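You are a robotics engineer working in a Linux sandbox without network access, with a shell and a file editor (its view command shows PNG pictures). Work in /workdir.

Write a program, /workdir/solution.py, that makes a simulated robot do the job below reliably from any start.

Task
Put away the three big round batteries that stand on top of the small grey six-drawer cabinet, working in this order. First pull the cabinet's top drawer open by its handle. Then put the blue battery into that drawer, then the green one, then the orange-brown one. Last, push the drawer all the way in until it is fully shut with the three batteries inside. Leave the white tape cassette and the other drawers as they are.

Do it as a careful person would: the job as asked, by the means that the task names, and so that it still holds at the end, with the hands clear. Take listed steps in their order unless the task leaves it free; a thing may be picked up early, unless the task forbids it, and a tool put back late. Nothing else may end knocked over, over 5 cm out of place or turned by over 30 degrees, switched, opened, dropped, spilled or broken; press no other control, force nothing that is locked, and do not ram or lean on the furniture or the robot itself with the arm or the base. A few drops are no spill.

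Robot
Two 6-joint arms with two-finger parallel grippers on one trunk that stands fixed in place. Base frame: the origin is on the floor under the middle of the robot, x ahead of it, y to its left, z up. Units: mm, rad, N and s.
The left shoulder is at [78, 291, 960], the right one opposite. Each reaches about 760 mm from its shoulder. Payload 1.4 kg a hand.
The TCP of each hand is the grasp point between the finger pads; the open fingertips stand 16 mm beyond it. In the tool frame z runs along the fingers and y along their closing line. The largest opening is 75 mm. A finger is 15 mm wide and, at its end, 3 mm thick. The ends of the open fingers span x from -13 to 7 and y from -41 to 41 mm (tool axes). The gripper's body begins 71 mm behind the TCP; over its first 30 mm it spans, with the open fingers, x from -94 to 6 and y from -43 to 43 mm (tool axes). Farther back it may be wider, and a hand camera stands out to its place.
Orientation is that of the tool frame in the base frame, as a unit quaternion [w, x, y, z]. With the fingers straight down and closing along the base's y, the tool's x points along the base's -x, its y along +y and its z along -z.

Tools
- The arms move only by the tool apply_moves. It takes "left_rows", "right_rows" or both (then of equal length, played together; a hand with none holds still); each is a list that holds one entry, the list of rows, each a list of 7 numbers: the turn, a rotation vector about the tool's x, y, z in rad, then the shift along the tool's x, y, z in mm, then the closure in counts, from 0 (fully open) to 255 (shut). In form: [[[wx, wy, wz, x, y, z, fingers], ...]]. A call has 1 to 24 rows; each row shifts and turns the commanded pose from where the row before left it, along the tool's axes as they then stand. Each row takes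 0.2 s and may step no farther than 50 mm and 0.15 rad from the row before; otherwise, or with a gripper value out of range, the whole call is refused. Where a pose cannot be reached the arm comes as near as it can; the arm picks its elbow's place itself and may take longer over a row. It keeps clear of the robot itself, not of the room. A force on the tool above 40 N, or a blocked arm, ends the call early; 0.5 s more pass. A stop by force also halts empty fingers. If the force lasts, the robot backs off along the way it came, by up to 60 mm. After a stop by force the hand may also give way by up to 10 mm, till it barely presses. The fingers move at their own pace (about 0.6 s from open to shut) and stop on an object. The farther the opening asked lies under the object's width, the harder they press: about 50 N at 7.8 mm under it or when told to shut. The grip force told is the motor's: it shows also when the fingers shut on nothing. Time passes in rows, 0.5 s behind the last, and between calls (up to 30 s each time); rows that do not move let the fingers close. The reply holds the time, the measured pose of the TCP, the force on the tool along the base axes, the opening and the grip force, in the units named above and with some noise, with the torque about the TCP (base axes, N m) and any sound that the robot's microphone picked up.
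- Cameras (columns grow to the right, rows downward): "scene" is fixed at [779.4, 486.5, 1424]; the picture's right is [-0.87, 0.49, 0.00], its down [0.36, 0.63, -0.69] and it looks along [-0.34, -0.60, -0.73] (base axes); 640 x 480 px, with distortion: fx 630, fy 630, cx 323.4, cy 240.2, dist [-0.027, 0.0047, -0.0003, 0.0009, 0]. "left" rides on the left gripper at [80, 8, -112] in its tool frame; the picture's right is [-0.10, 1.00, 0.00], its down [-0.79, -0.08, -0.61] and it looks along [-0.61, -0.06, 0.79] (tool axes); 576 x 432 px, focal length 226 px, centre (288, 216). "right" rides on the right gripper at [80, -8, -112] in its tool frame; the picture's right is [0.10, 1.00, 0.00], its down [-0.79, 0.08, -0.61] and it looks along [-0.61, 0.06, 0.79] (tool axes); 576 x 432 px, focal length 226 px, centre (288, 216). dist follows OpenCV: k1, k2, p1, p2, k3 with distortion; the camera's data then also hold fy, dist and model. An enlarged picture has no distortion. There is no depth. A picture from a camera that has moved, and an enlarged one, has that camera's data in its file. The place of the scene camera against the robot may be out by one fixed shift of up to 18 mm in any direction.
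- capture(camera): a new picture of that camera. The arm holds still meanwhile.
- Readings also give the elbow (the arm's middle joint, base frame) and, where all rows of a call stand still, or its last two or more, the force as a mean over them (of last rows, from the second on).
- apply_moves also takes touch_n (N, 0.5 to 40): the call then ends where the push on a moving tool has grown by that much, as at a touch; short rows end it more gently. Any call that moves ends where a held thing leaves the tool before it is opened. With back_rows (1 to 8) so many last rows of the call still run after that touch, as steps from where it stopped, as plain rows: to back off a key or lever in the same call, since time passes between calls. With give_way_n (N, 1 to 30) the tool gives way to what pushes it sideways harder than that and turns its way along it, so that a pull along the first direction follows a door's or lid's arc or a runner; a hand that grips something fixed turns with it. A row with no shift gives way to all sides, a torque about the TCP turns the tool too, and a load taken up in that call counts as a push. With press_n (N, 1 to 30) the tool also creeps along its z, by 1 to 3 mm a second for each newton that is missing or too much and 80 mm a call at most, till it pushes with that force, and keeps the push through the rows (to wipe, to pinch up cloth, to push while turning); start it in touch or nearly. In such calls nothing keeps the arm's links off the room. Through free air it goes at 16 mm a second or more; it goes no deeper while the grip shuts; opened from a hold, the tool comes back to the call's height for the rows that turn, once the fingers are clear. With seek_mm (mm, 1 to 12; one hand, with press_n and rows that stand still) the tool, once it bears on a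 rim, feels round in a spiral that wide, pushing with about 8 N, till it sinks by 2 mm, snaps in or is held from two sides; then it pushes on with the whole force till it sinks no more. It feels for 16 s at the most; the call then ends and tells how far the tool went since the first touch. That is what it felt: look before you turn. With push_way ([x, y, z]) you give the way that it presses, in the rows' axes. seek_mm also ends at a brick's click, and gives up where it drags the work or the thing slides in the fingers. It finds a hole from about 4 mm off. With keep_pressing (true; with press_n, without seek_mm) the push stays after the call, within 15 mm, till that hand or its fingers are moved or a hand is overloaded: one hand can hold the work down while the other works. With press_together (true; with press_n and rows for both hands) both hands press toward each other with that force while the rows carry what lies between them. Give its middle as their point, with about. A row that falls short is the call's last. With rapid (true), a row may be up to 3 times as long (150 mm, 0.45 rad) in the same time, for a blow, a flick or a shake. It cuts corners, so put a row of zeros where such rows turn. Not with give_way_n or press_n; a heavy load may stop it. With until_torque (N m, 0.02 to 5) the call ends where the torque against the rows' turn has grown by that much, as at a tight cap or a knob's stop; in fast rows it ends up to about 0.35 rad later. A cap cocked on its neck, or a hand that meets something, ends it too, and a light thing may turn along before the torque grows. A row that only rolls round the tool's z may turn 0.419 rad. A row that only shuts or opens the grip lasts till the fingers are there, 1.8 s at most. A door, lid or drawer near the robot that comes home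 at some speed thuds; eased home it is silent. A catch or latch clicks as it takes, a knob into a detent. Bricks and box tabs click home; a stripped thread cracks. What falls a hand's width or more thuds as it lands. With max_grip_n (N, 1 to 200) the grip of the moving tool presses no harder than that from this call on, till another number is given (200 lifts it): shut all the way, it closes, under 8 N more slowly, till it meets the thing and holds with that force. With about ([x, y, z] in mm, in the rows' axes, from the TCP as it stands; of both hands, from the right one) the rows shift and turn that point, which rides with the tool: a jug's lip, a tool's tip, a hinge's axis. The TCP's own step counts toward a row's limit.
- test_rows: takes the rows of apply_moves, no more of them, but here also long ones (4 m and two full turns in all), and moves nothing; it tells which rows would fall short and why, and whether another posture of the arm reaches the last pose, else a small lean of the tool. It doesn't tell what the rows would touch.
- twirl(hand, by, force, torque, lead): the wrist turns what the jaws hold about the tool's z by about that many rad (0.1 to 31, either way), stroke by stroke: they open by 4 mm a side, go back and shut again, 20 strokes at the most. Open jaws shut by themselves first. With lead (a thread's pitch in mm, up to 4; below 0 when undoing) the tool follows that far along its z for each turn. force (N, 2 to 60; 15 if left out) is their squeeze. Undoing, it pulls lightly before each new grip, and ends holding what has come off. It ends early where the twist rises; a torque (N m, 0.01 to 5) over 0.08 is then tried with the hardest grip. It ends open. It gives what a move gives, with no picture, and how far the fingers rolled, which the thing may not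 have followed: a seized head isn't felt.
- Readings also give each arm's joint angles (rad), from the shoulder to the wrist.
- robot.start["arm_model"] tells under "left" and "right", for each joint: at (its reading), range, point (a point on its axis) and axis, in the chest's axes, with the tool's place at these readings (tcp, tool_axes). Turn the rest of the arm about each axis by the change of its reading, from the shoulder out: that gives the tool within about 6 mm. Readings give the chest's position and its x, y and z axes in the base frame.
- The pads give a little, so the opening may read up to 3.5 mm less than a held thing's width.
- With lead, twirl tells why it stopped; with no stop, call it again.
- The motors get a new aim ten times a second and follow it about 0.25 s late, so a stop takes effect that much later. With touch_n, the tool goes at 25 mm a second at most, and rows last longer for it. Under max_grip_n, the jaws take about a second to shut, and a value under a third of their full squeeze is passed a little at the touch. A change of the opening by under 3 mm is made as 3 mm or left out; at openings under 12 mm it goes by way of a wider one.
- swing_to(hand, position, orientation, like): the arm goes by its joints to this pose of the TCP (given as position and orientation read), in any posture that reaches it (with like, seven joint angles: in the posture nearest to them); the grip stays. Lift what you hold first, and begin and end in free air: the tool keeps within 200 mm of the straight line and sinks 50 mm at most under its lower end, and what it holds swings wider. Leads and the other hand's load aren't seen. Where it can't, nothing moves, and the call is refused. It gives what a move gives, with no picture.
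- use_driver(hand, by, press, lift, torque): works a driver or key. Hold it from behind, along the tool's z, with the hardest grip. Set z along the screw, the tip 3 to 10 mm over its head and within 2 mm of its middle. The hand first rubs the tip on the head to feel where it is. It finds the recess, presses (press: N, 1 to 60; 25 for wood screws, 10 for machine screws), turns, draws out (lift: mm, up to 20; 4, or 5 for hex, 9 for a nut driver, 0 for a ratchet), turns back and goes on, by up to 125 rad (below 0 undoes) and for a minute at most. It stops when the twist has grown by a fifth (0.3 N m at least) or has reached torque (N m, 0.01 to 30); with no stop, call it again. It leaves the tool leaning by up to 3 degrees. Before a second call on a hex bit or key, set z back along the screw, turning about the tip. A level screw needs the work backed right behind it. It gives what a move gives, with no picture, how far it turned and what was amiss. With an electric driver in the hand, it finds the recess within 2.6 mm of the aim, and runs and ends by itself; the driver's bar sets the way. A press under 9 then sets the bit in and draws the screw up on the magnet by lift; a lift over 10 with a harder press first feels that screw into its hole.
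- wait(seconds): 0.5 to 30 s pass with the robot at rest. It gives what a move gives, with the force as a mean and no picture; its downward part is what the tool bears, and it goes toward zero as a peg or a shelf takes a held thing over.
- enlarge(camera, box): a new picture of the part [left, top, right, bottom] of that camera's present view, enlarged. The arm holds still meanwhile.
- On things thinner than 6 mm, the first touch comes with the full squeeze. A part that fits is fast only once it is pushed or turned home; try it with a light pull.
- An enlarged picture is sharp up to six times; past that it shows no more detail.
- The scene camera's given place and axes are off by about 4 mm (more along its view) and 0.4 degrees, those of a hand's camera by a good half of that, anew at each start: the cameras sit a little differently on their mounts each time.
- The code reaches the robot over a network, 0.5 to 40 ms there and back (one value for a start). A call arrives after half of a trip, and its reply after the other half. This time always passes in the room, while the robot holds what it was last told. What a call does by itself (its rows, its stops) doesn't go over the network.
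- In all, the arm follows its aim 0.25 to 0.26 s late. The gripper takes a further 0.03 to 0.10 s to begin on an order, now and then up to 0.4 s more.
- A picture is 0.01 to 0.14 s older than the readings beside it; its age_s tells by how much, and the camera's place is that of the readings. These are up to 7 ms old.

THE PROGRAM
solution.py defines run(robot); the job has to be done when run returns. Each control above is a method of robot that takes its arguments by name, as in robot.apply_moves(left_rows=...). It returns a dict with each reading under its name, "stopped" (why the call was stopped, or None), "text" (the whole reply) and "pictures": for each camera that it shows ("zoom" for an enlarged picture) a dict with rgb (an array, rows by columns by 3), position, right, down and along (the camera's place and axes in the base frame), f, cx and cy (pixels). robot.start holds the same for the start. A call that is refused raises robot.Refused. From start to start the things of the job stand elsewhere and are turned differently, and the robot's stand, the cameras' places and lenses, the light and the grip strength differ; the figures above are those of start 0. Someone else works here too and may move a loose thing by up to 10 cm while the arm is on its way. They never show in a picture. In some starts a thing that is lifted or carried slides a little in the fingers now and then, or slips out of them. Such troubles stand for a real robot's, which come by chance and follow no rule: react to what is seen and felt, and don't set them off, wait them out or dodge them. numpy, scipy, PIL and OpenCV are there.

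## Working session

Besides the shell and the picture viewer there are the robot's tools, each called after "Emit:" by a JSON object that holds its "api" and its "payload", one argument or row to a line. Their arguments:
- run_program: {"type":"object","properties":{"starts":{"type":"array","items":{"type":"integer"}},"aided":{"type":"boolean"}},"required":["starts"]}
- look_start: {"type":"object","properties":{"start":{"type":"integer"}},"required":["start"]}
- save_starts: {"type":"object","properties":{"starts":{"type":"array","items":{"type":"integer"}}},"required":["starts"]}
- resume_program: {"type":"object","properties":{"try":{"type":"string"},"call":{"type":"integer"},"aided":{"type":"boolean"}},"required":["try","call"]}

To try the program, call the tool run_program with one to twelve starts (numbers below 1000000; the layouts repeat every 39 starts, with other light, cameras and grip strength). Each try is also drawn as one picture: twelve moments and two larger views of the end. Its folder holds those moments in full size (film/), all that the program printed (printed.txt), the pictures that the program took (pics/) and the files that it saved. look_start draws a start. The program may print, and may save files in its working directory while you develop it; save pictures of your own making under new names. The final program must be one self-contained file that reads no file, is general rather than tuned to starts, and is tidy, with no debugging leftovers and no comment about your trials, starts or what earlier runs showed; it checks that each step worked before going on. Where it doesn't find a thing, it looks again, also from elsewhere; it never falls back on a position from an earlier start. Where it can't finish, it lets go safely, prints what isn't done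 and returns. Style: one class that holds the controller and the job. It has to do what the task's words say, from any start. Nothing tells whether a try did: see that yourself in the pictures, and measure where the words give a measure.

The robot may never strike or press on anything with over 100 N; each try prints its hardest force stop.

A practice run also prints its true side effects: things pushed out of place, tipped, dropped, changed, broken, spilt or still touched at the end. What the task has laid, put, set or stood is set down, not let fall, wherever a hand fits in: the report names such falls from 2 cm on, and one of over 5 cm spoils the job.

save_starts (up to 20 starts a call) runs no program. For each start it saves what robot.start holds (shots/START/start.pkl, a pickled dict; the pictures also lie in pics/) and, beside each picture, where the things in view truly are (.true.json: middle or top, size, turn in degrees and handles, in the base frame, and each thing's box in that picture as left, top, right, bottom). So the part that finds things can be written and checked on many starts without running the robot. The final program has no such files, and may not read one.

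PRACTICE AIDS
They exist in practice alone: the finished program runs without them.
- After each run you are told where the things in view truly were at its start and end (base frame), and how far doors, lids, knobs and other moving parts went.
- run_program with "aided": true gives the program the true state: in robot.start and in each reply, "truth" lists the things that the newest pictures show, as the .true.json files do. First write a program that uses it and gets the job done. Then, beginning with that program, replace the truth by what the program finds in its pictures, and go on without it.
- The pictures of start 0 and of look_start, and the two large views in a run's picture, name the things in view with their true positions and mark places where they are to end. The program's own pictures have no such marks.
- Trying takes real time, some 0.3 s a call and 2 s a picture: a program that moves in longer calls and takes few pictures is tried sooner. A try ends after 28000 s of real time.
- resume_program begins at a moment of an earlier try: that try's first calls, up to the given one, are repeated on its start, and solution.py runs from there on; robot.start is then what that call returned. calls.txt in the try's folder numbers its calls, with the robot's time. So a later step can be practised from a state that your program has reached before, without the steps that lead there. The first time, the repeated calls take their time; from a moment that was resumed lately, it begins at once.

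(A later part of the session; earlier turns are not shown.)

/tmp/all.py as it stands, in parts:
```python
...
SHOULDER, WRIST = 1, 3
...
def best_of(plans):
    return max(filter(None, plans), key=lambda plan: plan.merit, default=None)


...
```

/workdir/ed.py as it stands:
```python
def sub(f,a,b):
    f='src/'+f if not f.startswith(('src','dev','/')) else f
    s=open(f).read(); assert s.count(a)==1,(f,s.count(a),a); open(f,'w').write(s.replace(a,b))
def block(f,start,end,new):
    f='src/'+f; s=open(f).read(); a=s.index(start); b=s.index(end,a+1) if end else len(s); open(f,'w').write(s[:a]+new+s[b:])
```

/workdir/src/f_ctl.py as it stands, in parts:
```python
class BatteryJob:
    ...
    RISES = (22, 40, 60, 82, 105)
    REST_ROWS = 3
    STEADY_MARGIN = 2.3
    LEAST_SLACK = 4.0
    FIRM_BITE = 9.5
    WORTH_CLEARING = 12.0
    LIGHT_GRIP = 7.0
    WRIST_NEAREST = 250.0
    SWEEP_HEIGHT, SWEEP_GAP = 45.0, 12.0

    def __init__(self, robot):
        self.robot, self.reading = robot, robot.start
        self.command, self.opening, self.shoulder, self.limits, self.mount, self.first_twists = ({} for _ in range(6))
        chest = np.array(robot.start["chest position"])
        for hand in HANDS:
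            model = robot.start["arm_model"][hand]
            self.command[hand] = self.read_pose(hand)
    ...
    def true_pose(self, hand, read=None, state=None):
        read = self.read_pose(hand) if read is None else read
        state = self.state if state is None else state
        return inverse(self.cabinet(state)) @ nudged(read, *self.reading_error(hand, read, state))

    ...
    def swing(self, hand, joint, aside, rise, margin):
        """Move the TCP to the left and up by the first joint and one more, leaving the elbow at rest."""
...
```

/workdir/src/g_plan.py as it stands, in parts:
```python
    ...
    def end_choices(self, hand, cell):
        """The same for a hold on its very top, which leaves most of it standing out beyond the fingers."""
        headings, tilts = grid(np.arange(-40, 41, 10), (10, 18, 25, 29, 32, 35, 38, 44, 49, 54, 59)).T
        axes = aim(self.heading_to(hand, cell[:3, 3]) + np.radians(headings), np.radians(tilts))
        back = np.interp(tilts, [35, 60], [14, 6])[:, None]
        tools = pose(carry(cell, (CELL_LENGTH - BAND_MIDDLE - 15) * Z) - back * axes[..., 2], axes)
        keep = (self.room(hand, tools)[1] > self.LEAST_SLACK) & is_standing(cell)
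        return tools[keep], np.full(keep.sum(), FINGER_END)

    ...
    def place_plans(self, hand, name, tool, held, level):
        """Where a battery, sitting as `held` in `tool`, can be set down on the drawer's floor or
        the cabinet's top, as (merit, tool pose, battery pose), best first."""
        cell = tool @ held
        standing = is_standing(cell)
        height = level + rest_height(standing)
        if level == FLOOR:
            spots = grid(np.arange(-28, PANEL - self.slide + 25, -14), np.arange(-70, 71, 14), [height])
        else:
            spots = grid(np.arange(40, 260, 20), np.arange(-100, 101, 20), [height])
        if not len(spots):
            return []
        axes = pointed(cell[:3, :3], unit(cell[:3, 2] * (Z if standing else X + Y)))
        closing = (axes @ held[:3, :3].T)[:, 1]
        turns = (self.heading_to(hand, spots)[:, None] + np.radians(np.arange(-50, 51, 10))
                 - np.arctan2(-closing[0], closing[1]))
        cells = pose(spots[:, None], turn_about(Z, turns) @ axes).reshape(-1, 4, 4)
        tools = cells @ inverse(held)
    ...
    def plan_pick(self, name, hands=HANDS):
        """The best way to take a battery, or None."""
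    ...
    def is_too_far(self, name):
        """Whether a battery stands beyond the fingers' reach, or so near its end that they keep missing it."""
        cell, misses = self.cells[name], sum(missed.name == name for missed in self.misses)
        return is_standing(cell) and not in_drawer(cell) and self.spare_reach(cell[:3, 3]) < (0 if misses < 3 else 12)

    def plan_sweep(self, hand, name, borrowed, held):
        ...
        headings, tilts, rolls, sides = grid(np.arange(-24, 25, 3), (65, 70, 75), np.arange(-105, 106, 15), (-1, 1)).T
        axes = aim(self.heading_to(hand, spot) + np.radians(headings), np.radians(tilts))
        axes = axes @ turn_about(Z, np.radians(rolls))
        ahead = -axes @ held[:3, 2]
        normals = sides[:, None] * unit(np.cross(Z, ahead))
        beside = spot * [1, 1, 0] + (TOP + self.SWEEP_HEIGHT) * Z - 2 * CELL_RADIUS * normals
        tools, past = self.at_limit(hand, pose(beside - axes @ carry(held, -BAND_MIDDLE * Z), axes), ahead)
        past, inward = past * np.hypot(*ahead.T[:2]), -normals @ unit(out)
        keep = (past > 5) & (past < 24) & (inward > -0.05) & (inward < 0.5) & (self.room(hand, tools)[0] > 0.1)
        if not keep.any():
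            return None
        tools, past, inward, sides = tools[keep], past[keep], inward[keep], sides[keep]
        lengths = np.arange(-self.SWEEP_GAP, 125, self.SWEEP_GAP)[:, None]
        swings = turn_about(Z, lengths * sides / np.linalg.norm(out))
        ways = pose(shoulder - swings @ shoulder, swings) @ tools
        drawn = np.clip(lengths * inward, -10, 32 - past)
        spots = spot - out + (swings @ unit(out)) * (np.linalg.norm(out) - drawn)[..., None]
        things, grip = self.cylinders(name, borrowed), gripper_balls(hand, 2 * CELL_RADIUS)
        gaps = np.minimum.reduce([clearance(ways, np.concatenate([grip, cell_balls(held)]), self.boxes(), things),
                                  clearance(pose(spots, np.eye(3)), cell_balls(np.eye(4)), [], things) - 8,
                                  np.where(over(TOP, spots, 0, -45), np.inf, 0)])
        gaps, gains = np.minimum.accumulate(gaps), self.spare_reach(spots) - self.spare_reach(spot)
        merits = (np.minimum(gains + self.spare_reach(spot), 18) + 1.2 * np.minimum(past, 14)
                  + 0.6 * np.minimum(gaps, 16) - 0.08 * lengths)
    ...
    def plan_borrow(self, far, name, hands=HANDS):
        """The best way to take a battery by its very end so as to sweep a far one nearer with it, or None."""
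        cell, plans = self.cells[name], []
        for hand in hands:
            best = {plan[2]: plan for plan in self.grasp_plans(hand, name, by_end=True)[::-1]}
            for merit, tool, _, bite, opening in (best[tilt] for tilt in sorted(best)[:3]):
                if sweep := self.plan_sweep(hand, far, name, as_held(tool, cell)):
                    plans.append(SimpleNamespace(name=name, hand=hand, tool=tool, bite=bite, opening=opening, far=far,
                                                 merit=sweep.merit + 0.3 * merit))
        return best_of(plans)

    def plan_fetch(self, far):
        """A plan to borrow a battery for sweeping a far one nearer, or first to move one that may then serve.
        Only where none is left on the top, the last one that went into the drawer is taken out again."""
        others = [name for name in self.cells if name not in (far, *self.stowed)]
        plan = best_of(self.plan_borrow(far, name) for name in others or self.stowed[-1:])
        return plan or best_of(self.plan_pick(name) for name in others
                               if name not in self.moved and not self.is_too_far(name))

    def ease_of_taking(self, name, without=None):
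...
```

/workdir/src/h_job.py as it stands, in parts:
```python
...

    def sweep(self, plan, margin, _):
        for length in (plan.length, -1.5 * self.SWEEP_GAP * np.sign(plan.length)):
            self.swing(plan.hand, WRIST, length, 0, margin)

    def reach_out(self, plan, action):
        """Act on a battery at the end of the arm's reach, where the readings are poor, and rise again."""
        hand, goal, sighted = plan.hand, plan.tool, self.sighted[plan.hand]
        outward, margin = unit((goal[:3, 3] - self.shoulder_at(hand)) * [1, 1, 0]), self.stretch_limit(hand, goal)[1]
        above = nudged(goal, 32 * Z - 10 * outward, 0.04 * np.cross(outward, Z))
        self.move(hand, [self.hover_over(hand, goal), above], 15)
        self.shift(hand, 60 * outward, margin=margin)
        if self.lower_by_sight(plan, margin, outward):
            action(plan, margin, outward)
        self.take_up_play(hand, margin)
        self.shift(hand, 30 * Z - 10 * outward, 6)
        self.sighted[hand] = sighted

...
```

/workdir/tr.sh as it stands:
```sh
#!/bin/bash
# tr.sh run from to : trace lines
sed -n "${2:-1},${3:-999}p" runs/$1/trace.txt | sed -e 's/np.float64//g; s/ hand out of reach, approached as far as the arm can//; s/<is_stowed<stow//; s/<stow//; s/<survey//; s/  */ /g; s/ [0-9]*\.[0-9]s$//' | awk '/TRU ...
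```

```bash
cd /workdir && W=190 ./tr.sh 055_start89 | grep -vE "calibrate|park|measure_slide" | sed -n 28,140p
```

```text
39 50.0 r 8 shift<leave_handle<open_drawer [-207.4 13.4 749. ] F [ 0 1 -2] w 29.5
 > note_things b[135.4 26.7 649.8] g[106.9 112.6 649.9] o[220.1 -5.5 649.8] cass [340.4 -0.3 640. ]
 > plan_borrow right [128.8 24. 671. ] az 23 tilt 49 b for o m59
 > plan_borrow right [101.4 109.4 669.6] az 30 tilt 54 g for o m46
53 63.8 r 17 move<travel<hover<pick [110.9 14.7 780.9] F [-6 -3 1] w 74.5
54 65.4 r 5 move<hover<pick [109. 14. 718.6] F [-4 -2 2] w 74.5
 > note_things b[138. 28.4 649.4] g[107.9 113.3 649.6] o[220.4 -7.4 649.8] cass [340.5 -0.1 640. ]
 > close_look True [110.9 14.7 715.7] az 22 tilt 49 s [ 2.2 1.1 -1.8]
 > plan_borrow right [131.4 25.7 670.6] az 23 tilt 49 b for o m65
58 68.7 r 9 move<pick [131. 23.2 678. ] F [-4 -2 2] w 74.5
 > close_look True [132. 23.6 677.1] az 22 tilt 49 s [ 3.3 1.5 -2.7]
60 70.1 r 4 settle<pick [132.5 25.4 670. ] F [-4 -1 2] w 74.5
61 71.9 r 4 grip<shut_on<pick [132.6 25.7 670.1] F [-6 -3 2] w 31.8
 TRUTH 61 {'slide': 235.1, 'cells': [(137, 26, 650, 0), (107, 111, 650, 0), (221, -5, 650, 0)]}
62 76.0 r 18 shift<lift<bring_nearer [123. 22.4 741. ] F [ 6 3 -4] w 31.8
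 TRUTH 62 {'slide': 235.1, 'cells': [(126, 22, 719, 3), (107, 111, 650, 0), (221, -5, 650, 0)]}
63 78.2 r 8 shift<lift<bring_nearer [120.4 21.7 764.1] F [ 4 0 -5] w 31.8
 TRUTH 63 {'slide': 235.1, 'cells': [(122, 21, 742, 4), (107, 111, 650, 0), (221, -5, 650, 0)]}
 > still_held True [ 6.3 -0.5 14.7] tilt -49.3
66 82.1 r 16 move<travel<hover<bring_nearer [193. -55. 746.4] F [-6 -1 2] w 31.7
 TRUTH 66 {'slide': 235.1, 'cells': [(207, -49, 735, 51), (107, 111, 650, 0), (221, -5, 650, 0)]}
67 83.4 r 4 move<hover<bring_nearer [192.6 -54.7 721.8] F [-4 -1 1] w 31.7
 TRUTH 67 {'slide': 235.1, 'cells': [(207, -49, 710, 52), (107, 111, 650, 0), (221, -5, 650, 0)]}
 > note_things b?[138. 28.4 649.4] g?[107.9 113.3 649.6] o[220.9 -4.8 649.5] cass [340.5 -0.1 640. ]
 > close_look True [190.5 -55.2 722.6] az -8 tilt 67 s [ 1.4 -0.2 -1.4]
 > still_held True [ 6.3 -0.5 14.6] tilt -48.8
73 86.4 r 8 move<travel<hover<bring_nearer [185.2 -56. 716. ] F [ 5 2 -6] w 31.4
 TRUTH 73 {'slide': 235.1, 'cells': [(203, -48, 706, 70), (107, 111, 650, 0), (221, -5, 650, 0)]}
74 87.7 r 4 move<hover<bring_nearer [186.6 -57.2 717.9] F [ 3 1 -5] w 31.4
 TRUTH 74 {'slide': 235.1, 'cells': [(204, -49, 708, 71), (107, 111, 650, 0), (221, -5, 650, 0)]}
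 > note_things b?[138. 28.4 649.4] g[106.9 110.1 649.9] o[222.8 -4.7 648.3] cass [340.5 -0.2 640. ]
 > close_look True [185.7 -56.1 718.1] az -7 tilt 62 s [ 0.2 -0.2 -1. ]
 > still_held True [ 6.1 -0.5 14.5] tilt -48.7
 > hover SWEEP [218.2 -61.3 678.6] az -7 tilt 65 roll 90 {'length': 96.0, 'past': 10.81, 'inward': 0.46, 'gain': 26.6, 'gap': 23.67}
79 90.7 r 8 move<reach_out<bring_nearer [199.3 -64.7 690.3] F [-6 -1 3] w 30.7
 TRUTH 79 {'slide': 235.1, 'cells': [(219, -59, 682, 73), (107, 111, 650, 0), (221, -5, 650, 0)]}
80 93.5 r 11 shift<reach_out<bring_nearer [226.1 -59.1 695.7] F [ 4 2 -2] w 30.7
 TRUTH 80 {'slide': 235.1, 'cells': [(242, -54, 688, 74), (107, 111, 650, 0), (221, -5, 650, 0)]}
 > close_look True [223.2 -60.4 697.4] az -7 tilt 65 s [-2.6 -1.3 0.8]
83 96.5 r 7 shift<lower_by_sight<reach_out<bring_nearer [219.9 -62.1 688.7] F [-2 0 2] w 30.7
 TRUTH 83 {'slide': 235.1, 'cells': [(239, -56, 680, 74), (107, 111, 650, 0), (221, -5, 650, 0)]}
 > close_look True [220.1 -62. 688.5] az -7 tilt 65 s [-2.3 -1.2 0.8]
86 99.4 r 6 shift<lower_by_sight<reach_out<bring_nearer [213.9 -63.7 669.7] F [0 0 1] w 30.7
 TRUTH 86 {'slide': 235.1, 'cells': [(232, -58, 661, 73), (107, 111, 650, 0), (221, -5, 650, 0)]}
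 > close_look True [214. -64.6 668.4] az -7 tilt 64 s [-2.3 -2.1 -0.5]
89 101.8 r 4 swing<take_up_play<lower_by_sight<reach_out<bring_nearer [214.3 -64.6 668.5] F [ 0 1 -2] w 30.7
90 103.1 r 4 swing<take_up_play<lower_by_sight<reach_out<bring_nearer [214.9 -64.4 669. ] F [ 1 1 -2] w 30.7
91 104.5 r 4 swing<take_up_play<lower_by_sight<reach_out<bring_nearer [213.9 -64.5 667.5] F [-1 0 -1] w 30.6
 TRUTH 91 {'slide': 235.1, 'cells': [(231, -58, 660, 73), (107, 111, 650, 0), (221, -5, 650, 0)]}
92 105.8 r 4 swing<take_up_play<lower_by_sight<reach_out<bring_nearer [214.9 -64.3 667.6] F [ 2 2 -5] w 30.6
 TRUTH 92 {'slide': 235.1, 'cells': [(232, -58, 660, 73), (107, 111, 650, 0), (221, -5, 650, 0)]}
93 107.2 r 4 swing<take_up_play<lower_by_sight<reach_out<bring_nearer [214.7 -64.4 670. ] F [ 1 1 -4] w 30.6
 TRUTH 93 {'slide': 235.1, 'cells': [(232, -57, 662, 73), (107, 111, 650, 0), (221, -5, 650, 0)]}
94 108.5 r 4 swing<take_up_play<lower_by_sight<reach_out<bring_nearer [215.4 -64.2 671.7] F [ 1 1 -4] w 30.6
 TRUTH 94 {'slide': 235.1, 'cells': [(233, -57, 664, 73), (107, 111, 650, 0), (221, -5, 650, 0)]}
 > close_look True [214. -64.2 671.9] az -7 tilt 65 s [-3.7 -2.1 -0.3]
97 111.1 r 5 swing<lower_by_sight<reach_out<bring_nearer [215.9 -61.2 676.5] F [ 1 0 -3] w 30.6
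 TRUTH 97 {'slide': 235.1, 'cells': [(235, -57, 669, 74), (107, 111, 650, 0), (221, -5, 650, 0)]}
 > close_look True [216.5 -64.2 676.6] az -7 tilt 66 s [-3.2 -5.1 -0.4]
100 113.6 r 4 swing<lower_by_sight<reach_out<bring_nearer [216.4 -63.2 678. ] F [-1 0 -3] w 30.6
 TRUTH 100 {'slide': 235.1, 'cells': [(236, -57, 671, 75), (107, 111, 650, 0), (221, -5, 650, 0)]}
 > close_look True [216.8 -63.7 678.4] az -6 tilt 66 s [-2.9 -5.6 -0.1]
103 116.0 r 4 swing<lower_by_sight<reach_out<bring_nearer [216.8 -62.4 679. ] F [-2 -1 -2] w 30.6
 TRUTH 103 {'slide': 235.1, 'cells': [(236, -56, 672, 75), (107, 111, 650, 0), (221, -5, 650, 0)]}
 > close_look True [217. -62.3 679.4] az -6 tilt 66 s [-2.7 -5.7 -0. ]
106 122.5 r 24 swing<sweep<reach_out<bring_nearer [196.8 23.1 691. ] F [-1 -2 -2] w 30.6
 TRUTH 106 {'slide': 235.1, 'cells': [(216, 31, 684, 76), (107, 111, 650, 0), (187, 45, 650, 0)]}
107 123.8 r 4 swing<sweep<reach_out<bring_nearer [196.7 25.3 690.5] F [ 0 0 -1] w 30.6
 TRUTH 107 {'slide': 235.1, 'cells': [(215, 33, 684, 76), (107, 111, 650, 0), (186, 47, 650, 0)]}
108 125.9 r 8 swing<sweep<reach_out<bring_nearer [197.9 18.3 688.2] F [ 2 2 -3] w 30.6
 TRUTH 108 {'slide': 235.1, 'cells': [(215, 30, 681, 75), (107, 111, 650, 0), (186, 48, 650, 0)]}
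109 127.3 r 4 swing<take_up_play<reach_out<bring_nearer [197.8 18.1 687.6] F [ 3 2 -4] w 30.6
 TRUTH 109 {'slide': 235.1, 'cells': [(214, 30, 680, 75), (107, 111, 650, 0), (186, 48, 650, 0)]}
110 128.6 r 4 swing<take_up_play<reach_out<bring_nearer [197.1 17.6 687.5] F [ 0 0 -2] w 30.6
111 129.9 r 4 swing<take_up_play<reach_out<bring_nearer [197.3 17.9 688.1] F [ 2 0 -4] w 30.6
112 131.3 r 4 swing<take_up_play<reach_out<bring_nearer [199.2 18.5 692.1] F [ 3 2 -4] w 30.6
 TRUTH 112 {'slide': 235.1, 'cells': [(216, 31, 684, 76), (107, 111, 650, 0), (186, 48, 650, 0)]}
113 134.0 r 11 shift<reach_out<bring_nearer [185.2 12.3 714.6] F [-4 -2 -2] w 30.6
 TRUTH 113 {'slide': 235.1, 'cells': [(206, 25, 705, 75), (107, 111, 650, 0), (180, 49, 650, 0)]}
114 136.3 r 9 shift<lift<put [196.6 21.8 762.5] F [ 7 4 -6] w 30.6
 TRUTH 114 {'slide': 235.1, 'cells': [(216, 29, 754, 77), (107, 111, 650, 0), (180, 49, 650, 0)]}
116 140.9 r 20 move<travel<put [110.8 15.8 742.1] F [-3 -3 -1] w 30.6
 TRUTH 116 {'slide': 235.1, 'cells': [(116, 15, 719, 7), (107, 111, 650, 0), (180, 49, 650, 0)]}
 > still_held True [ 5.6 -0.4 14.8] tilt -48.8
 > plan_carry [ 34.2 -95.3 670.6] az -36 tilt 49 via [ 72.5 -39.7 695. ] cell [ 40. -100. 650.]
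119 145.4 r 19 move<put [ 26.8 -98.6 682.6] F [ 5 2 -4] w 30.4
 TRUTH 119 {'slide': 235.1, 'cells': [(36, -110, 662, 1), (107, 111, 650, 0), (180, 49, 650, 0)]}
 > still_held True [ 5.1 -0.5 15.3] tilt -48.7
122 147.0 r 4 move<set_down<put [ 30.9 -96.6 681.1] F [-3 -2 2] w 30.4
 TRUTH 122 {'slide': 235.1, 'cells': [(41, -107, 657, 1), (107, 111, 650, 0), (180, 49, 650, 0)]}
123 148.3 r 4 settle<set_down<put [ 33.6 -94.5 684.3] F [-4 -2 1] w 30.4
 TRUTH 123 {'slide': 235.1, 'cells': [(44, -105, 660, 1), (107, 111, 650, 0), (180, 49, 650, 0)]}
124 149.6 r 4 shift<set_down<put [ 32.4 -95.3 681. ] F [-3 -2 1] w 30.4
 TRUTH 124 {'slide': 235.1, 'cells': [(43, -106, 657, 1), (107, 111, 650, 0), (180, 49, 650, 0)]}
 > still_held True [ 5.1 -0.5 15.3] tilt -48.6
126 151.4 r 6 shift<set_down<put [ 35.4 -93.9 675.8] F [-2 -2 2] w 30.4
 TRUTH 126 {'slide': 235.1, 'cells': [(46, -104, 651, 1), (107, 111, 650, 0), (180, 49, 650, 0)]}
127 152.8 r 4 shift<set_down<put [ 36.1 -94. 674.4] F [-5 -2 3] w 30.4
 TRUTH 127 {'slide': 235.1, 'cells': [(47, -104, 650, 1), (107, 111, 650, 0), (180, 49, 650, 0)]}
128 154.3 r 4 grip<set_down<put [ 36.3 -94.3 674.5] F [-5 -3 3] w 54.2
 TRUTH 128 {'slide': 235.1, 'cells': [(47, -104, 650, 0), (107, 111, 650, 0), (180, 49, 650, 0)]}
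 > note_things b[ 46.7 -104.3 649.7] g[106.9 110.7 649.8] o[179.5 48.3 649.8] cass [340.3 -0.5 640. ]
 > plan_pick right [ 46.7 -104.3 664.7] az 9 tilt 25 bite 16 open 75 room 42 lim [5.9] b m144
136 165.9 r 13 move<travel<hover<pick [ 37.6 -109.4 779.4] F [-6 -2 1] w 75.0
137 167.5 r 5 move<hover<pick [ 38.5 -107.5 714.8] F [-1 -1 2] w 75.0
 > note_things b[ 47.9 -103.4 648.8] g[108.2 113.6 649.5] o[180.1 47.2 649.8] cass [340.5 -0.2 640. ]
 > close_look True [ 38.9 -109. 712.9] az 9 tilt 25 s [-0.2 -0.1 -1.1]
 > plan_pick right [ 47.9 -103.4 663.8] az 9 tilt 25 bite 16 open 75 room 41 lim [5.9] b m144
141 170.7 r 8 move<pick [ 48.9 -105.5 669.5] F [-5 -2 2] w 75.0
 > close_look True [ 49.8 -105.5 667.8] az 9 tilt 25 s [ 0.7 -0.1 -2.8]
143 172.1 r 4 settle<pick [ 49.3 -104.3 663.9] F [-4 -2 3] w 75.0
144 173.4 r 4 settle<pick [ 49.9 -102.4 663.6] F [-4 -1 2] w 75.0
145 174.8 r 4 settle<pick [ 47.8 -102.8 662.3] F [ 2 1 -1] w 75.0
```

```bash
cd /workdir && W=190 ./tr.sh 055_start97 | grep -vE "calibrate|park|measure_slide|set_down" | sed -n 30,150p | cut -c1-150
```

```text
50 66.2 r 5 move<hover<pick [ 63.1 -112.6 713.4] F [-3 -2 3] w 75.1
 > note_things b[176.1 -56.5 649.8] g[ 86.1 -105.7 650.2] o[ 84.3 -23.5 650.1] cass [249.1 0.9 640. ]
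 > close_look True [ 63.7 -106.9 708.7] az 12 tilt 53 s [ 2.7 0.6 -1.6]
 > plan_pick right [ 86.1 -105.7 665.2] az 16 tilt 49 bite 16 open 75 room 18 lim [7.6] g m140
54 69.4 r 8 move<pick [ 85. -105. 673.5] F [-8 -3 3] w 75.1
 > close_look True [ 84. -103.7 673.9] az 16 tilt 49 s [ 1.7 1.8 -1.3]
56 70.8 r 4 settle<pick [ 85.9 -104.3 665.3] F [-6 -3 1] w 75.1
57 72.6 r 4 grip<shut_on<pick [ 86.7 -105.7 665.2] F [-2 0 2] w 30.6
58 74.7 r 8 shift<lift<put [ 75. -108.9 666.8] F [ 6 1 -6] w 30.6
 TRUTH 58 {'slide': 243.3, 'cells': [(177, -55, 650, 0), (72, -109, 651, 3), (82, -25, 650, 0)]}
59 76.8 r 8 shift<lift<put [ 76.7 -109.3 695.9] F [ 7 2 -4] w 30.6
 TRUTH 59 {'slide': 243.3, 'cells': [(177, -55, 650, 0), (73, -110, 680, 3), (82, -25, 650, 0)]}
 > still_held True [6. 0.4 5.3] tilt -48.7
 > plan_carry [ 39.9 -100.4 664.7] az -23 tilt 49 via [ 58.3 -104.8 687.4] cell [ 40. -100. 650.]
62 79.5 r 10 move<put [ 34. -102.2 678.5] F [-4 -3 0] w 30.6
 TRUTH 62 {'slide': 243.3, 'cells': [(177, -55, 650, 0), (33, -104, 664, 2), (82, -25, 650, 0)]}
 > still_held True [6.1 0.4 5.2] tilt -49.0
 TRUTH 65 {'slide': 243.3, 'cells': [(177, -55, 650, 0), (35, -102, 656, 2), (82, -25, 650, 0)]}
 TRUTH 66 {'slide': 243.3, 'cells': [(177, -55, 650, 0), (40, -101, 661, 1), (82, -25, 650, 0)]}
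 TRUTH 67 {'slide': 243.3, 'cells': [(177, -55, 650, 0), (40, -101, 659, 1), (82, -25, 650, 0)]}
 > still_held True [6.1 0.4 5.3] tilt -49.2
 TRUTH 69 {'slide': 243.3, 'cells': [(177, -55, 650, 0), (41, -100, 650, 1), (82, -25, 650, 0)]}
 TRUTH 70 {'slide': 243.3, 'cells': [(177, -55, 650, 0), (44, -98, 650, 0), (82, -25, 650, 0)]}
 > note_things b[175.6 -56.2 649.8] g[ 43.2 -97.5 649.9] o[ 81.4 -24.1 649.8] cass [249.6 0.7 640. ]
 > plan_borrow right [ 35.6 -99.9 676.3] az 18 tilt 35 g for b m45
 > plan_borrow None
79 99.9 r 15 move<travel<hover<pick [ 21.9 -105.2 779.3] F [-6 -3 1] w 74.5
80 101.5 r 5 move<hover<pick [ 25.1 -103.9 730.1] F [-1 0 2] w 74.5
 > note_things b[176.1 -56.5 649.8] g[ 44.9 -98.1 649. ] o[ 83.1 -24.2 649.2] cass [249.1 0.9 640. ]
 > close_look True [ 22.9 -104.7 730.2] az 18 tilt 35 s [-0.9 -0.3 -0.1]
 > plan_borrow None
 > note_things b[175.5 -56. 649.8] g[ 43.4 -97.3 649.9] o[ 82. -23.9 649.8] cass [249.5 0.7 640. ]
 > plan_borrow right [ 35.4 -98.4 676.4] az 8 tilt 35 g for b m43
 > plan_borrow None
91 112.9 r 15 move<travel<hover<pick [ 21.9 -102.6 780.8] F [-3 -2 1] w 74.5
92 114.4 r 5 move<hover<pick [ 21.6 -101.8 727.8] F [-3 -2 2] w 74.5
 > note_things b[178.5 -54.5 649.3] g[ 44.9 -98.1 648.9] o[ 83.3 -24.4 649.2] cass [249.1 0.9 640. ]
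 > close_look True [ 20.1 -101.5 727.2] az 8 tilt 35 s [-0.5 0.1 -0.5]
 > plan_borrow None
 > note_things b[175.9 -55.3 649.8] g[ 43.4 -97.3 649.9] o[ 81.2 -23.4 649.7] cass [249.6 0.7 640. ]
 > plan_borrow right [ 36.3 -101. 676.3] az 28 tilt 35 g for b m34
 > plan_borrow None
103 125.8 r 15 move<travel<hover<pick [ 23.3 -109.6 779.7] F [-6 -3 1] w 74.5
104 127.4 r 5 move<hover<pick [ 24.1 -108.8 729.2] F [-2 -1 2] w 74.5
 > note_things b[176. -56.6 649.8] g[ 44.6 -97.5 649.5] o[ 82.8 -23.9 649.6] cass [249.1 0.8 640. ]
 > close_look True [ 22.7 -109.9 729.3] az 28 tilt 35 s [-0.8 -0.1 0.5]
 > plan_borrow None
 > note_things b[176.1 -55.7 649.8] g[ 43.5 -97.4 649.9] o[ 81.2 -23.3 649.7] cass [249.5 0.7 640. ]
 > plan_borrow right [ 35.5 -97. 676.4] az -2 tilt 35 g for b m32
 > plan_borrow None
115 139.1 r 17 move<travel<hover<pick [ 21.1 -99.7 782.3] F [-6 -2 0] w 74.5
116 140.6 r 5 move<hover<pick [ 23.3 -99.3 726.5] F [-6 -3 2] w 74.5
 > note_things b[176. -56.8 649.8] g[ 44.8 -98.7 648.8] o[ 83.3 -25.5 649.6] cass [249.1 0.8 640. ]
 > close_look True [ 21.7 -98. 725.7] az -2 tilt 35 s [-0.4 0.1 -0.6]
 > plan_borrow None
 > note_things b[177.4 -54.1 649.8] g[ 42.9 -97.4 649.9] o[ 81.2 -23.7 649.7] cass [249. 2.1 640. ]
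 > plan_borrow None
 > plan_borrow None
 > plan_pick left [ 76.6 -21. 670.5] az -30 tilt 63 bite 10 open 75 room 8 lim [3.8] o m126
127 152.9 l 16 move<travel<hover<pick [ 56.7 -8.9 780.9] F [-4 3 2] w 75.1
128 154.4 l 5 move<hover<pick [ 56.6 -10.1 734.8] F [-5 3 3] w 75.1
 > note_things b[176.1 -56.4 649.8] g[ 44.8 -100.9 650.2] o[ 83.5 -26.4 650.2] cass [249. 0.7 640. ]
 > close_look True [ 58.8 -10. 725.8] az -30 tilt 62 s [ 2.9 -1.8 -1.6]
 > plan_pick left [ 78.9 -23.8 670.9] az -30 tilt 63 bite 10 open 75 room 11 lim [2.3] o m127
132 158.2 l 11 move<pick [ 78.8 -23. 678.4] F [-8 4 4] w 75.1
 > close_look True [ 80.3 -22.8 678.4] az -30 tilt 63 s [ 4.3 -1.6 -1.6]
134 159.6 l 4 settle<pick [ 77.9 -22.7 669.8] F [-4 3 3] w 75.1
135 160.9 l 4 settle<pick [ 81.2 -24.1 671.7] F [-6 4 4] w 75.1
136 162.2 l 4 settle<pick [ 78.9 -24.2 669.6] F [ 2 -1 0] w 75.1
137 163.9 l 4 grip<shut_on<pick [ 79.1 -24.6 670. ] F [ 3 -1 0] w 30.4
138 166.1 l 8 shift<lift<put [ 68.3 -18.5 672. ] F [ 6 -3 -6] w 30.4
 TRUTH 138 {'slide': 243.3, 'cells': [(177, -55, 650, 0), (44, -98, 650, 0), (69, -19, 651, 3)]}
139 168.2 l 8 shift<lift<put [ 67.7 -18. 697.6] F [ 6 -3 -4] w 30.4
 TRUTH 139 {'slide': 243.3, 'cells': [(177, -55, 650, 0), (44, -98, 650, 0), (68, -18, 676, 4)]}
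 > still_held True [ 9.8 -1. 8.4] tilt -61.4
 > plan_carry [ 37.6 101.5 669.3] az -12 tilt 61 via [ 52.7 41.8 691.9] cell [ 40. 100. 650.]
142 171.7 l 14 move<put [ 26.2 104.7 674.7] F [ 4 -2 -5] w 30.4
 TRUTH 142 {'slide': 243.3, 'cells': [(177, -55, 650, 0), (44, -98, 650, 0), (26, 102, 655, 4)]}
 > still_held True [ 9.9 -0.9 7.7] tilt -60.4
 TRUTH 145 {'slide': 243.3, 'cells': [(177, -55, 650, 0), (44, -98, 650, 0), (37, 99, 651, 4)]}
 TRUTH 146 {'slide': 243.3, 'cells': [(177, -55, 650, 0), (44, -98, 650, 0), (40, 98, 652, 4)]}
 TRUTH 147 {'slide': 243.3, 'cells': [(177, -55, 650, 0), (44, -98, 650, 0), (41, 98, 653, 4)]}
 TRUTH 148 {'slide': 243.3, 'cells': [(177, -55, 650, 0), (44, -98, 650, 0), (40, 99, 651, 4)]}
 > still_held True [ 9.8 -1. 7.7] tilt -60.4
 TRUTH 150 {'slide': 243.3, 'cells': [(177, -55, 650, 0), (44, -98, 650, 0), (39, 100, 651, 4)]}
 TRUTH 151 {'slide': 243.3, 'cells': [(177, -55, 650, 0), (44, -98, 650, 0), (39, 101, 651, 4)]}
 TRUTH 153 {'slide': 243.3, 'cells': [(177, -55, 650, 0), (44, -98, 650, 0), (37, 102, 650, 0)]}
 > note_things b[176.4 -55.7 649.8] g[ 43.1 -98.3 649.8] o[ 36.5 101.6 649.8] cass [249. 2.2 640. ]
 > plan_borrow right [ 35.4 -100.7 676.2] az 18 tilt 35 g for b m43
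 > plan_borrow None
161 192.8 r 15 move<travel<hover<pick [ 23.2 -108.2 780.2] F [-6 -2 1] w 74.5
162 194.4 r 5 move<hover<pick [ 23.4 -106.6 728.5] F [1 0 1] w 74.5
 > note_things b[175.9 -56.6 649.8] g[ 44.9 -98. 648.9] o[ 37.4 103.8 649.9] cass [249. 0.7 640. ]
 > close_look True [ 22.7 -106.8 727.5] az 18 tilt 35 s [-0.1 0.2 -1.1]
 > plan_borrow right [ 36.8 -97.7 675.4] az -3 tilt 35 g for b m42
167 197.1 r 6 move<travel<hover<pick [ 23.5 -97.9 729.2] F [-6 -3 2] w 74.5
168 198.4 r 4 move<hover<pick [ 22.3 -98.4 726.1] F [-7 -3 2] w 74.5
 > note_things b[178.1 -55.2 649.3] g[ 44.9 -98.7 648.9] o[ 38.1 103.5 649.7] cass [249. 0.8 640. ]
 > close_look True [ 21.2 -97.5 726.6] az -2 tilt 35 s [-0.5 -0. -0.3]
 > plan_borrow None
 > note_things b[176.2 -55.5 649.8] g[ 43.6 -98. 649.8] o[ 36.3 103.1 649.7] cass [249.1 1. 640. ]
 > plan_borrow right [ 37.2 -102.9 676.2] az 38 tilt 35 g for b m43
 > plan_borrow None
179 210.3 r 16 move<travel<hover<pick [ 24.8 -113.4 781.2] F [-7 -3 2] w 74.5
180 211.8 r 5 move<hover<pick [ 26.9 -112.8 727.6] F [-4 -1 2] w 74.5
 > note_things b[175.9 -56.6 649.8] g[ 44.7 -97.6 648.8] o[ 37.4 104.1 649.9] cass [249. 0.8 640. ]
 > close_look True [ 26.3 -115. 727.4] az 37 tilt 35 s [-0.5 -0.5 -0.2]
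 > plan_borrow None
 > note_things b[177.3 -54.3 649.8] g[ 42.6 -99. 649.7] o[ 36.5 101.7 649.8] cass [249.1 1. 640. ]
 > plan_borrow None
 > plan_borrow None
 > plan_pick None
 > note_things b[177.6 -54.2 649.8] g[ 43.2 -98.3 649.8] o[ 36.4 101.6 649.8] cass [249.6 1.9 640. ]
 > plan_borrow None
 > plan_borrow None
 > plan_pick None
 > note_things b[176.5 -55.7 649.7] g[ 43.1 -98. 649.8] o[ 36.3 101.7 649.8] cass [249.6 1.9 640. ]
 > plan_borrow right [ 35.1 -99. 676.2] az 8 tilt 35 g for b m41
 > plan_borrow None
197 226.6 r 15 move<travel<hover<pick [ 21.5 -104. 780.8] F [-6 -3 1] w 74.5
198 228.2 r 5 move<hover<pick [ 20.8 -103.5 725.1] F [-7 -4 2] w 74.5
```

```bash
cd /workdir && cat > /tmp/e.py <<'EOF'
import sys; sys.path.insert(0,'/workdir')
from ed import *
sub('g_plan.py','BAND_MIDDLE - 15) * Z) - back','BAND_MIDDLE - 13.5) * Z) - back')
sub('f_ctl.py','SWEEP_GAP = 45.0','SWEEP_GAP = 46.0')
sub('g_plan.py','np.arange(40, 260, 20)','np.arange(32, 260, 20)')
sub('g_plan.py','(past > 5) & (past < 24) & (inward > -0.05) & (inward < 0.5)','(past > 2) & (past < 24) & (inward > 0) & (inward < 0.5)')
sub('g_plan.py','np.clip(lengths * inward, -10, 32 - past)','np.minimum(lengths * inward / 2, 32 - past)')
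sub('g_plan.py','merit=sweep.merit + 0.3 * merit))','past=sweep.past, merit=sweep.merit + 0.3 * merit))')
sub('g_plan.py','''        return plan or best_of(self.plan_pick(name) for name in others
                               if name not in self.moved and not self.is_too_far(name))
''','''        if plan and plan.past > 9:
            return plan
        unmoved = [name for name in others if name not in self.moved and not self.is_too_far(name)]
        return best_of(map(self.plan_pick, unmoved)) or plan
''')
block('h_job.py','    def sweep(self','    def reach_out','''    def sweep(self, plan, margin, _):
        """Swing the arm at an even height, and then back from the battery that it has pushed."""
        count = int(abs(plan.length) // 25) + 1
        for _ in range(count):
            self.swing(plan.hand, WRIST, plan.length / count, (plan.tool - self.true_pose(plan.hand))[2, 3], margin)
        self.swing(plan.hand, WRIST, -30 * np.sign(plan.length), 0, margin)

''')
EOF
python3 /tmp/e.py; ./build.sh dev; grep -n -B8 -A12 "left the tool" runs/055_start89/trace.txt | grep -vE "calibrate" | cut -c1-170
```

```text
185-144 173.4 r 4 settle<pick<stow [  49.9 -102.4  663.6] F [-4 -1  2] w 75.0
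186-145 174.8 r 4 settle<pick<stow [  47.8 -102.8  662.3] F [ 2  1 -1] w 75.0
187-146 176.1 r 4 settle<pick<stow [  46.9 -102.9  661.7] F [ 3 -1 -1] w 75.0
188-147 177.8 r 4 grip<shut_on<pick<stow [  45.3 -103.6  659.9] F [0 0 0] w 30.4
189-148 180.0 r 8 shift<lift<put<stow [  38.4 -105.4  681.4] F [ 4  1 -4] w 30.4
190-   TRUTH 148 {'slide': 235.1, 'cells': [(39, -106, 671, 2), (107, 111, 650, 0), (180, 49, 650, 0)]}
191-  > still_held True [-0.2 -0.4  4. ] tilt -26.1 0.1s
192-  > plan_carry [-84.5  54.1 556.2] az 86 tilt 26 via [-23.  -25.6 683.1] cell [-84.  56. 546.] 0.0s
193:151 183.6 r 16 move<put<stow [-84.3  47.1 675.8] F [ 0  0 -1] w 0.0 heard: thud stopped in row 13 (right hand): the held thing left the tool; the commanded pose is no
194-   TRUTH 151 {'slide': 235.1, 'cells': [(-84, -16, 531, 90), (107, 111, 650, 0), (180, 49, 650, 0)]}
195-  > still_held False  0.0s
196-152 185.4 r 6 shift<park<survey<is_stowed<stow [-88.2  44.  755.4] F [ 0 -1 -1] w 0.0
197-154 188.7 r 14 move<travel<park<survey<is_stowed<stow [-124.8 -297.5  920.2] F [ 2  0 -1] w 75.0
201-  > measure_slide 234.0 0.1s
202-  > note_things b[-83.7 -16.3 532.5] L-107 g[107.  110.1 649.8] o[180.1  48.7 649.8] cass [340.3  -0.6 640. ] 1.4s
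```

Emit:
{"api": "run_program", "payload": {
  "starts": [97,50],
  "aided": true
}}

```text
start 97: the program ran to its end; ended at 356 s after 294 calls; force stops 0; side effects: none; picture: runs/056_start97/film.png
truly, at the start (base frame, mm): top manuals cabinet drawer middle [698.0, -20.0, 537.0], slid to 0.0 (shut 0.0, open 315.0); d cell middle [757.0, -75.0, 650.0], turned -73.0 degrees; d cell middle [664.0, -126.0, 650.0], turned -136.0 degrees; d cell middle [662.0, -45.0, 650.0], turned -52.0 degrees; dehumidifier power button middle [612.0, -465.0, 920.0], slid to -0.0 (shut 0.0, open 4.0)
truly, at the end (base frame, mm): top manuals cabinet drawer middle [455.0, -20.0, 537.0], slid to 242.3 (shut 0.0, open 315.0); d cell middle [757.0, -75.0, 650.0], turned -73.0 degrees; top manuals cabinet drawer inside top [529.0, -20.0, 516.0], turned -90.0 degrees; d cell middle [612.0, -119.0, 650.0], turned 178.0 degrees; d cell middle [613.0, 43.0, 650.0], turned -45.0 degrees; dehumidifier power button middle [612.0, -465.0, 920.0], slid to -0.0 (shut 0.0, open 4.0); furnace service switch middle [475.0, 548.0, 780.0], turned to 50.0 degrees (shut 0.0, open 50.0); furnace burner door middle [298.0, 593.0, 1160.0], turned to 0.0 degrees (shut 0.0, open 100.0)
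truly, parts that move: top manuals cabinet drawer slides from 0 (shut) to 315 (open) mm: 0 at the start, 0 to 242.3 on the way, 242.3 at the end; dehumidifier power button slides from 0 (shut) to 4 (open) mm: -0 at the start, -0 to -0 on the way, -0 at the end; furnace burner door turns from 0 (shut) to 100 (open) degrees: 0 at the start, 0 to 0 on the way, 0 at the end; second manuals cabinet drawer slides from 0 (shut) to 315 (open) mm: 0 at the start, 0 to 0 on the way, 0 at the end; third manuals cabinet drawer slides from 0 (shut) to 315 (open) mm: 0 at the start, 0 to 0 on the way, 0 at the end; fourth manuals cabinet drawer slides from 0 (shut) to 315 (open) mm: 0 at the start, 0 to 0 on the way, 0 at the end; fifth manuals cabinet drawer slides from 0 (shut) to 315 (open) mm: 0 at the start, 0 to 0 on the way, 0 at the end; furnace service switch turns from 0 (shut) to 50 (open) degrees: 50 at the start, 50 to 50 on the way, 50 at the end
Done: open the top drawer.
An attempt was broken off: the blue battery cannot be reached.
An attempt was broken off: the blue battery cannot be reached.
An attempt was broken off: the blue battery cannot be reached.
Not done: put the blue battery in; put the green battery in; put the orange-brown battery in; shut the drawer.

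start 50: the program ran to its end; ended at 476 s after 391 calls; force stops 0; side effects: none; picture: runs/056_start50/film.png
truly, at the start (base frame, mm): top manuals cabinet drawer middle [648.0, -70.0, 537.0], slid to 0.0 (shut 0.0, open 315.0); d cell middle [666.0, -43.0, 650.0], turned -78.0 degrees; d cell middle [637.0, 41.0, 650.0], turned -146.0 degrees; d cell middle [751.0, -75.0, 650.0], turned -161.0 degrees; dehumidifier power button middle [562.0, -515.0, 920.0], slid to -0.0 (shut 0.0, open 4.0)
truly, at the end (base frame, mm): top manuals cabinet drawer middle [648.0, -70.0, 537.0], slid to 0.0 (shut 0.0, open 315.0); d cell middle [632.0, -120.0, 545.0], turned -92.0 degrees; dehumidifier power button middle [562.0, -515.0, 920.0], slid to -0.0 (shut 0.0, open 4.0); humidity dial middle [555.0, -720.0, 912.0], turned to 70.0 degrees (shut 0.0, open 140.0); furnace burner door middle [248.0, 543.0, 1160.0], turned to 0.0 degrees (shut 0.0, open 100.0)
truly, parts that move: top manuals cabinet drawer slides from 0 (shut) to 315 (open) mm: 0 at the start, 0 to 234.7 on the way, 0 at the end; dehumidifier power button slides from 0 (shut) to 4 (open) mm: -0 at the start, -0 to -0 on the way, -0 at the end; furnace burner door turns from 0 (shut) to 100 (open) degrees: 0 at the start, 0 to 0 on the way, 0 at the end; second manuals cabinet drawer slides from 0 (shut) to 315 (open) mm: 0 at the start, 0 to 0 on the way, 0 at the end; third manuals cabinet drawer slides from 0 (shut) to 315 (open) mm: 0 at the start, 0 to 0 on the way, 0 at the end; fourth manuals cabinet drawer slides from 0 (shut) to 315 (open) mm: 0 at the start, 0 to 0 on the way, 0 at the end; fifth manuals cabinet drawer slides from 0 (shut) to 315 (open) mm: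 0 at the start, 0 to 0 on the way, 0 at the end; furnace service switch turns from 0 (shut) to 50 (open) degrees: 50 at the start, 50 to 50 on the way, 50 at the end
Done: open the top drawer.
Done: put the blue battery in.
Done: put the green battery in.
An attempt was broken off: the left arm was stopped: row 4 (row 4: joint 4 at its end (1 is at the shoulder); short by 2.0 mm and 0.07 rad).
An attempt was broken off: the left arm was stopped: row 3 (row 3: joint 4 at its end (1 is at the shoulder); short by 18.0 mm and 0.07 rad).
An attempt was broken off: the left arm was stopped: row 3 (row 3: joint 4 at its end (1 is at the shoulder); short by 17.0 mm and 0.07 rad).
An attempt was broken off: the left arm was stopped: row 5 (row 5: joint 4 at its end (1 is at the shoulder); short by 17.0 mm and 0.07 rad).
An attempt was broken off: the way down is blocked.
Done: put the orange-brown battery in.
Done: shut the drawer.
```

```bash
cd /workdir && W=170 ./tr.sh 056_start97 | grep -E "plan_|SWEEP|note_things|shut_on|still_held|sweep" | cut -c1-150 | head -70
```

```text
 > note_things b[176.4 -54.8 649.6] g[ 83.7 -106.1 649.7] o[ 81.7 -24.8 649.6] cass [248.6 0.6 640. ]
 > plan_handle right [-90. -12.] 270.0
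 > note_things b[175.9 -57.2 649.9] g[ 84.7 -106.3 649.9] o[ 81.2 -25.6 649.7] cass [248.8 1. 640. ]
 > plan_borrow None
 > plan_borrow None
 > plan_pick right [ 84.7 -106.3 664.9] az 12 tilt 54 bite 16 open 75 room 25 lim [9.2] g m139
 > plan_pick right [ 81.2 -25.6 664.7] az 13 tilt 59 bite 16 open 58 room 11 lim [9.1] o m133
 > note_things b[176.1 -56.5 649.8] g[ 86. -106.4 650.4] o[ 84.4 -23.7 650. ] cass [249.1 0.9 640. ]
 > plan_pick right [ 86. -106.4 665.4] az 16 tilt 49 bite 16 open 75 room 19 lim [7.4] g m140
57 71.2 r 4 grip<shut_on<pick [ 86.4 -106.9 665.6] F [-8 -2 3] w 30.8
 > still_held True [5.5 0.5 6.2] tilt -47.9
 > plan_carry [ 31. -100.1 664.9] az -22 tilt 48 via [ 53.5 -105. 687.6] cell [ 32. -100. 650.]
 > still_held True [5.6 0.5 6. ] tilt -47.4
 > still_held True [5.6 0.5 6. ] tilt -47.6
 > note_things b[177.2 -53.8 649.8] g[ 33.5 -98.9 649.8] o[ 81.4 -23.7 649.7] cass [248.7 0.9 640. ]
 > plan_borrow right [ 25.6 -100. 677.7] az 8 tilt 35 g for b m45
 > plan_borrow None
 > plan_pick right [ 81.4 -23.7 664.7] az 33 tilt 59 bite 16 open 75 room 9 lim [9.4] o m130
 > note_things b[175.9 -56.5 649.8] g[ 34.5 -99.8 651.4] o[ 83.7 -23.9 650.4] cass [249.1 0.9 640. ]
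 > plan_pick right [ 83.7 -23.9 665.4] az 27 tilt 54 bite 16 open 75 room 8 lim [7.3] o m135
92 113.3 r 4 grip<shut_on<pick [ 84.1 -23.9 666. ] F [-5 -3 3] w 31.7
 > still_held True [6.9 0.5 5.6] tilt -53.4
 > plan_carry [ 31.9 59.4 665.5] az 31 tilt 53 via [ 52.2 15.5 688.2] cell [ 32. 60. 650.]
 > still_held True [6.7 0.6 6. ] tilt -53.5
 > still_held True [6.6 0.7 6.2] tilt -54.0
 > note_things b[176.4 -55.3 649.8] g[ 33.7 -99.6 649.8] o[ 32.4 63.6 649.7] cass [248.8 0.9 640. ]
 > plan_borrow right [ 26.7 -101.9 678.1] az 18 tilt 32 g for b m52
 > plan_borrow None
 > note_things b[176.1 -56.6 649.8] g[ 34.9 -99.5 648.9] o[ 33.6 64.2 649.4] cass [249.1 0.8 640. ]
 > plan_borrow right [ 27.8 -101.8 677.3] az 18 tilt 32 g for b m47
129 158.6 r 4 grip<shut_on<pick [ 25.4 -102.7 672.5] F [0 0 0] w 31.3
 > still_held True [ 0.4 0.8 18. ] tilt -32.8
 > still_held True [ 0.6 0.8 17.4] tilt -32.6
 > plan_carry [ 23.8 -103.5 671.7] az 18 tilt 33 via [ 20.6 -104.2 695.3] cell [ 32. -100. 650.]
 > still_held True [ 0.7 0.8 17.3] tilt -32.1
 > still_held True [ 0.7 0.8 17.2] tilt -32.0
 > note_things b[175.9 -55.6 649.8] g[ 34. -97.4 649.8] o[ 32.3 63.6 649.7] cass [248.7 0.9 640. ]
 > plan_borrow right [ 26.9 -99.7 678.1] az 18 tilt 32 g for b m51
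 > plan_borrow None
 > note_things b[176. -56.6 649.8] g[ 35.8 -97.7 648.9] o[ 33.6 64.2 649.4] cass [249.1 0.8 640. ]
 > plan_borrow right [ 28.7 -99.9 677.3] az 18 tilt 32 g for b m49
167 203.3 r 4 grip<shut_on<pick [ 27.2 -100.1 674.4] F [-3 -1 1] w 31.1
 > still_held True [ 2.2 0.6 18.9] tilt -32.3
 > note_things b[173.8 -56.3 648.8] g?[ 35.8 -97.7 648.9] o?[ 33.6 64.2 649.4] cass [249.1 0.8 640. ]
 > still_held True [ 2.3 0.7 18.5] tilt -32.0
 > still_held True [ 2.4 0.6 18.2] tilt -31.7
 > plan_carry [ 25. -102.9 673.5] az 18 tilt 32 via [ 19.5 -103.5 697.1] cell [ 32. -100. 650.]
 > still_held True [ 2.5 0.6 17.9] tilt -31.5
 > still_held True [ 2.6 0.6 17.8] tilt -31.1
 > note_things b[177.1 -53.9 649.8] g[ 35.1 -98.5 649.8] o[ 32.7 63.8 649.7] cass [248.7 0.9 640. ]
 > plan_borrow right [ 28. -100.8 678.1] az 18 tilt 32 g for b m48
 > plan_borrow None
 > note_things b[175.9 -56.6 649.8] g[ 36.6 -98.7 648.9] o[ 33.7 64.2 649.5] cass [249. 0.7 640. ]
 > plan_borrow right [ 29.5 -100.9 677.3] az 18 tilt 32 g for b m47
213 260.6 r 4 grip<shut_on<pick [ 26.4 -103. 673.6] F [3 0 0] w 31.1
 > still_held True [ 1.6 0.7 18. ] tilt -32.4
 > note_things b[174. -56.7 648.8] g?[ 36.6 -98.7 648.9] o?[ 33.7 64.2 649.5] cass [250.8 0.2 640. ]
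 > still_held True [ 1.8 0.7 17.4] tilt -31.7
 > still_held True [ 2. 0.7 16.9] tilt -31.6
 > plan_carry [ 25.4 -102.8 672.1] az 18 tilt 32 via [ 18. -104.8 695.6] cell [ 32. -100. 650.]
 > still_held True [ 2.1 0.6 16.4] tilt -31.3
 > still_held True [ 2.3 0.6 16.1] tilt -30.9
 > note_things b[177.3 -54. 649.8] g[ 33.9 -99.2 649.8] o[ 32.3 63.6 649.7] cass [248.6 0.9 640. ]
 > plan_borrow right [ 26.9 -101.4 678.1] az 18 tilt 32 g for b m48
 > plan_borrow None
 > note_things b[175.9 -56.6 649.8] g[ 35.4 -98.8 649. ] o[ 33.5 64.3 649.4] cass [249. 0.8 640. ]
 > plan_borrow right [ 28.3 -101. 677.3] az 18 tilt 32 g for b m47
258 315.7 r 4 grip<shut_on<pick [ 26.7 -101.5 674.6] F [3 2 0] w 30.8
 > still_held True [ 2.4 0.7 18.6] tilt -32.7
 > note_things b[173.9 -56.3 648.8] g?[ 35.4 -98.8 649. ] o?[ 33.5 64.3 649.4] cass [250.8 0.2 640. ]
```

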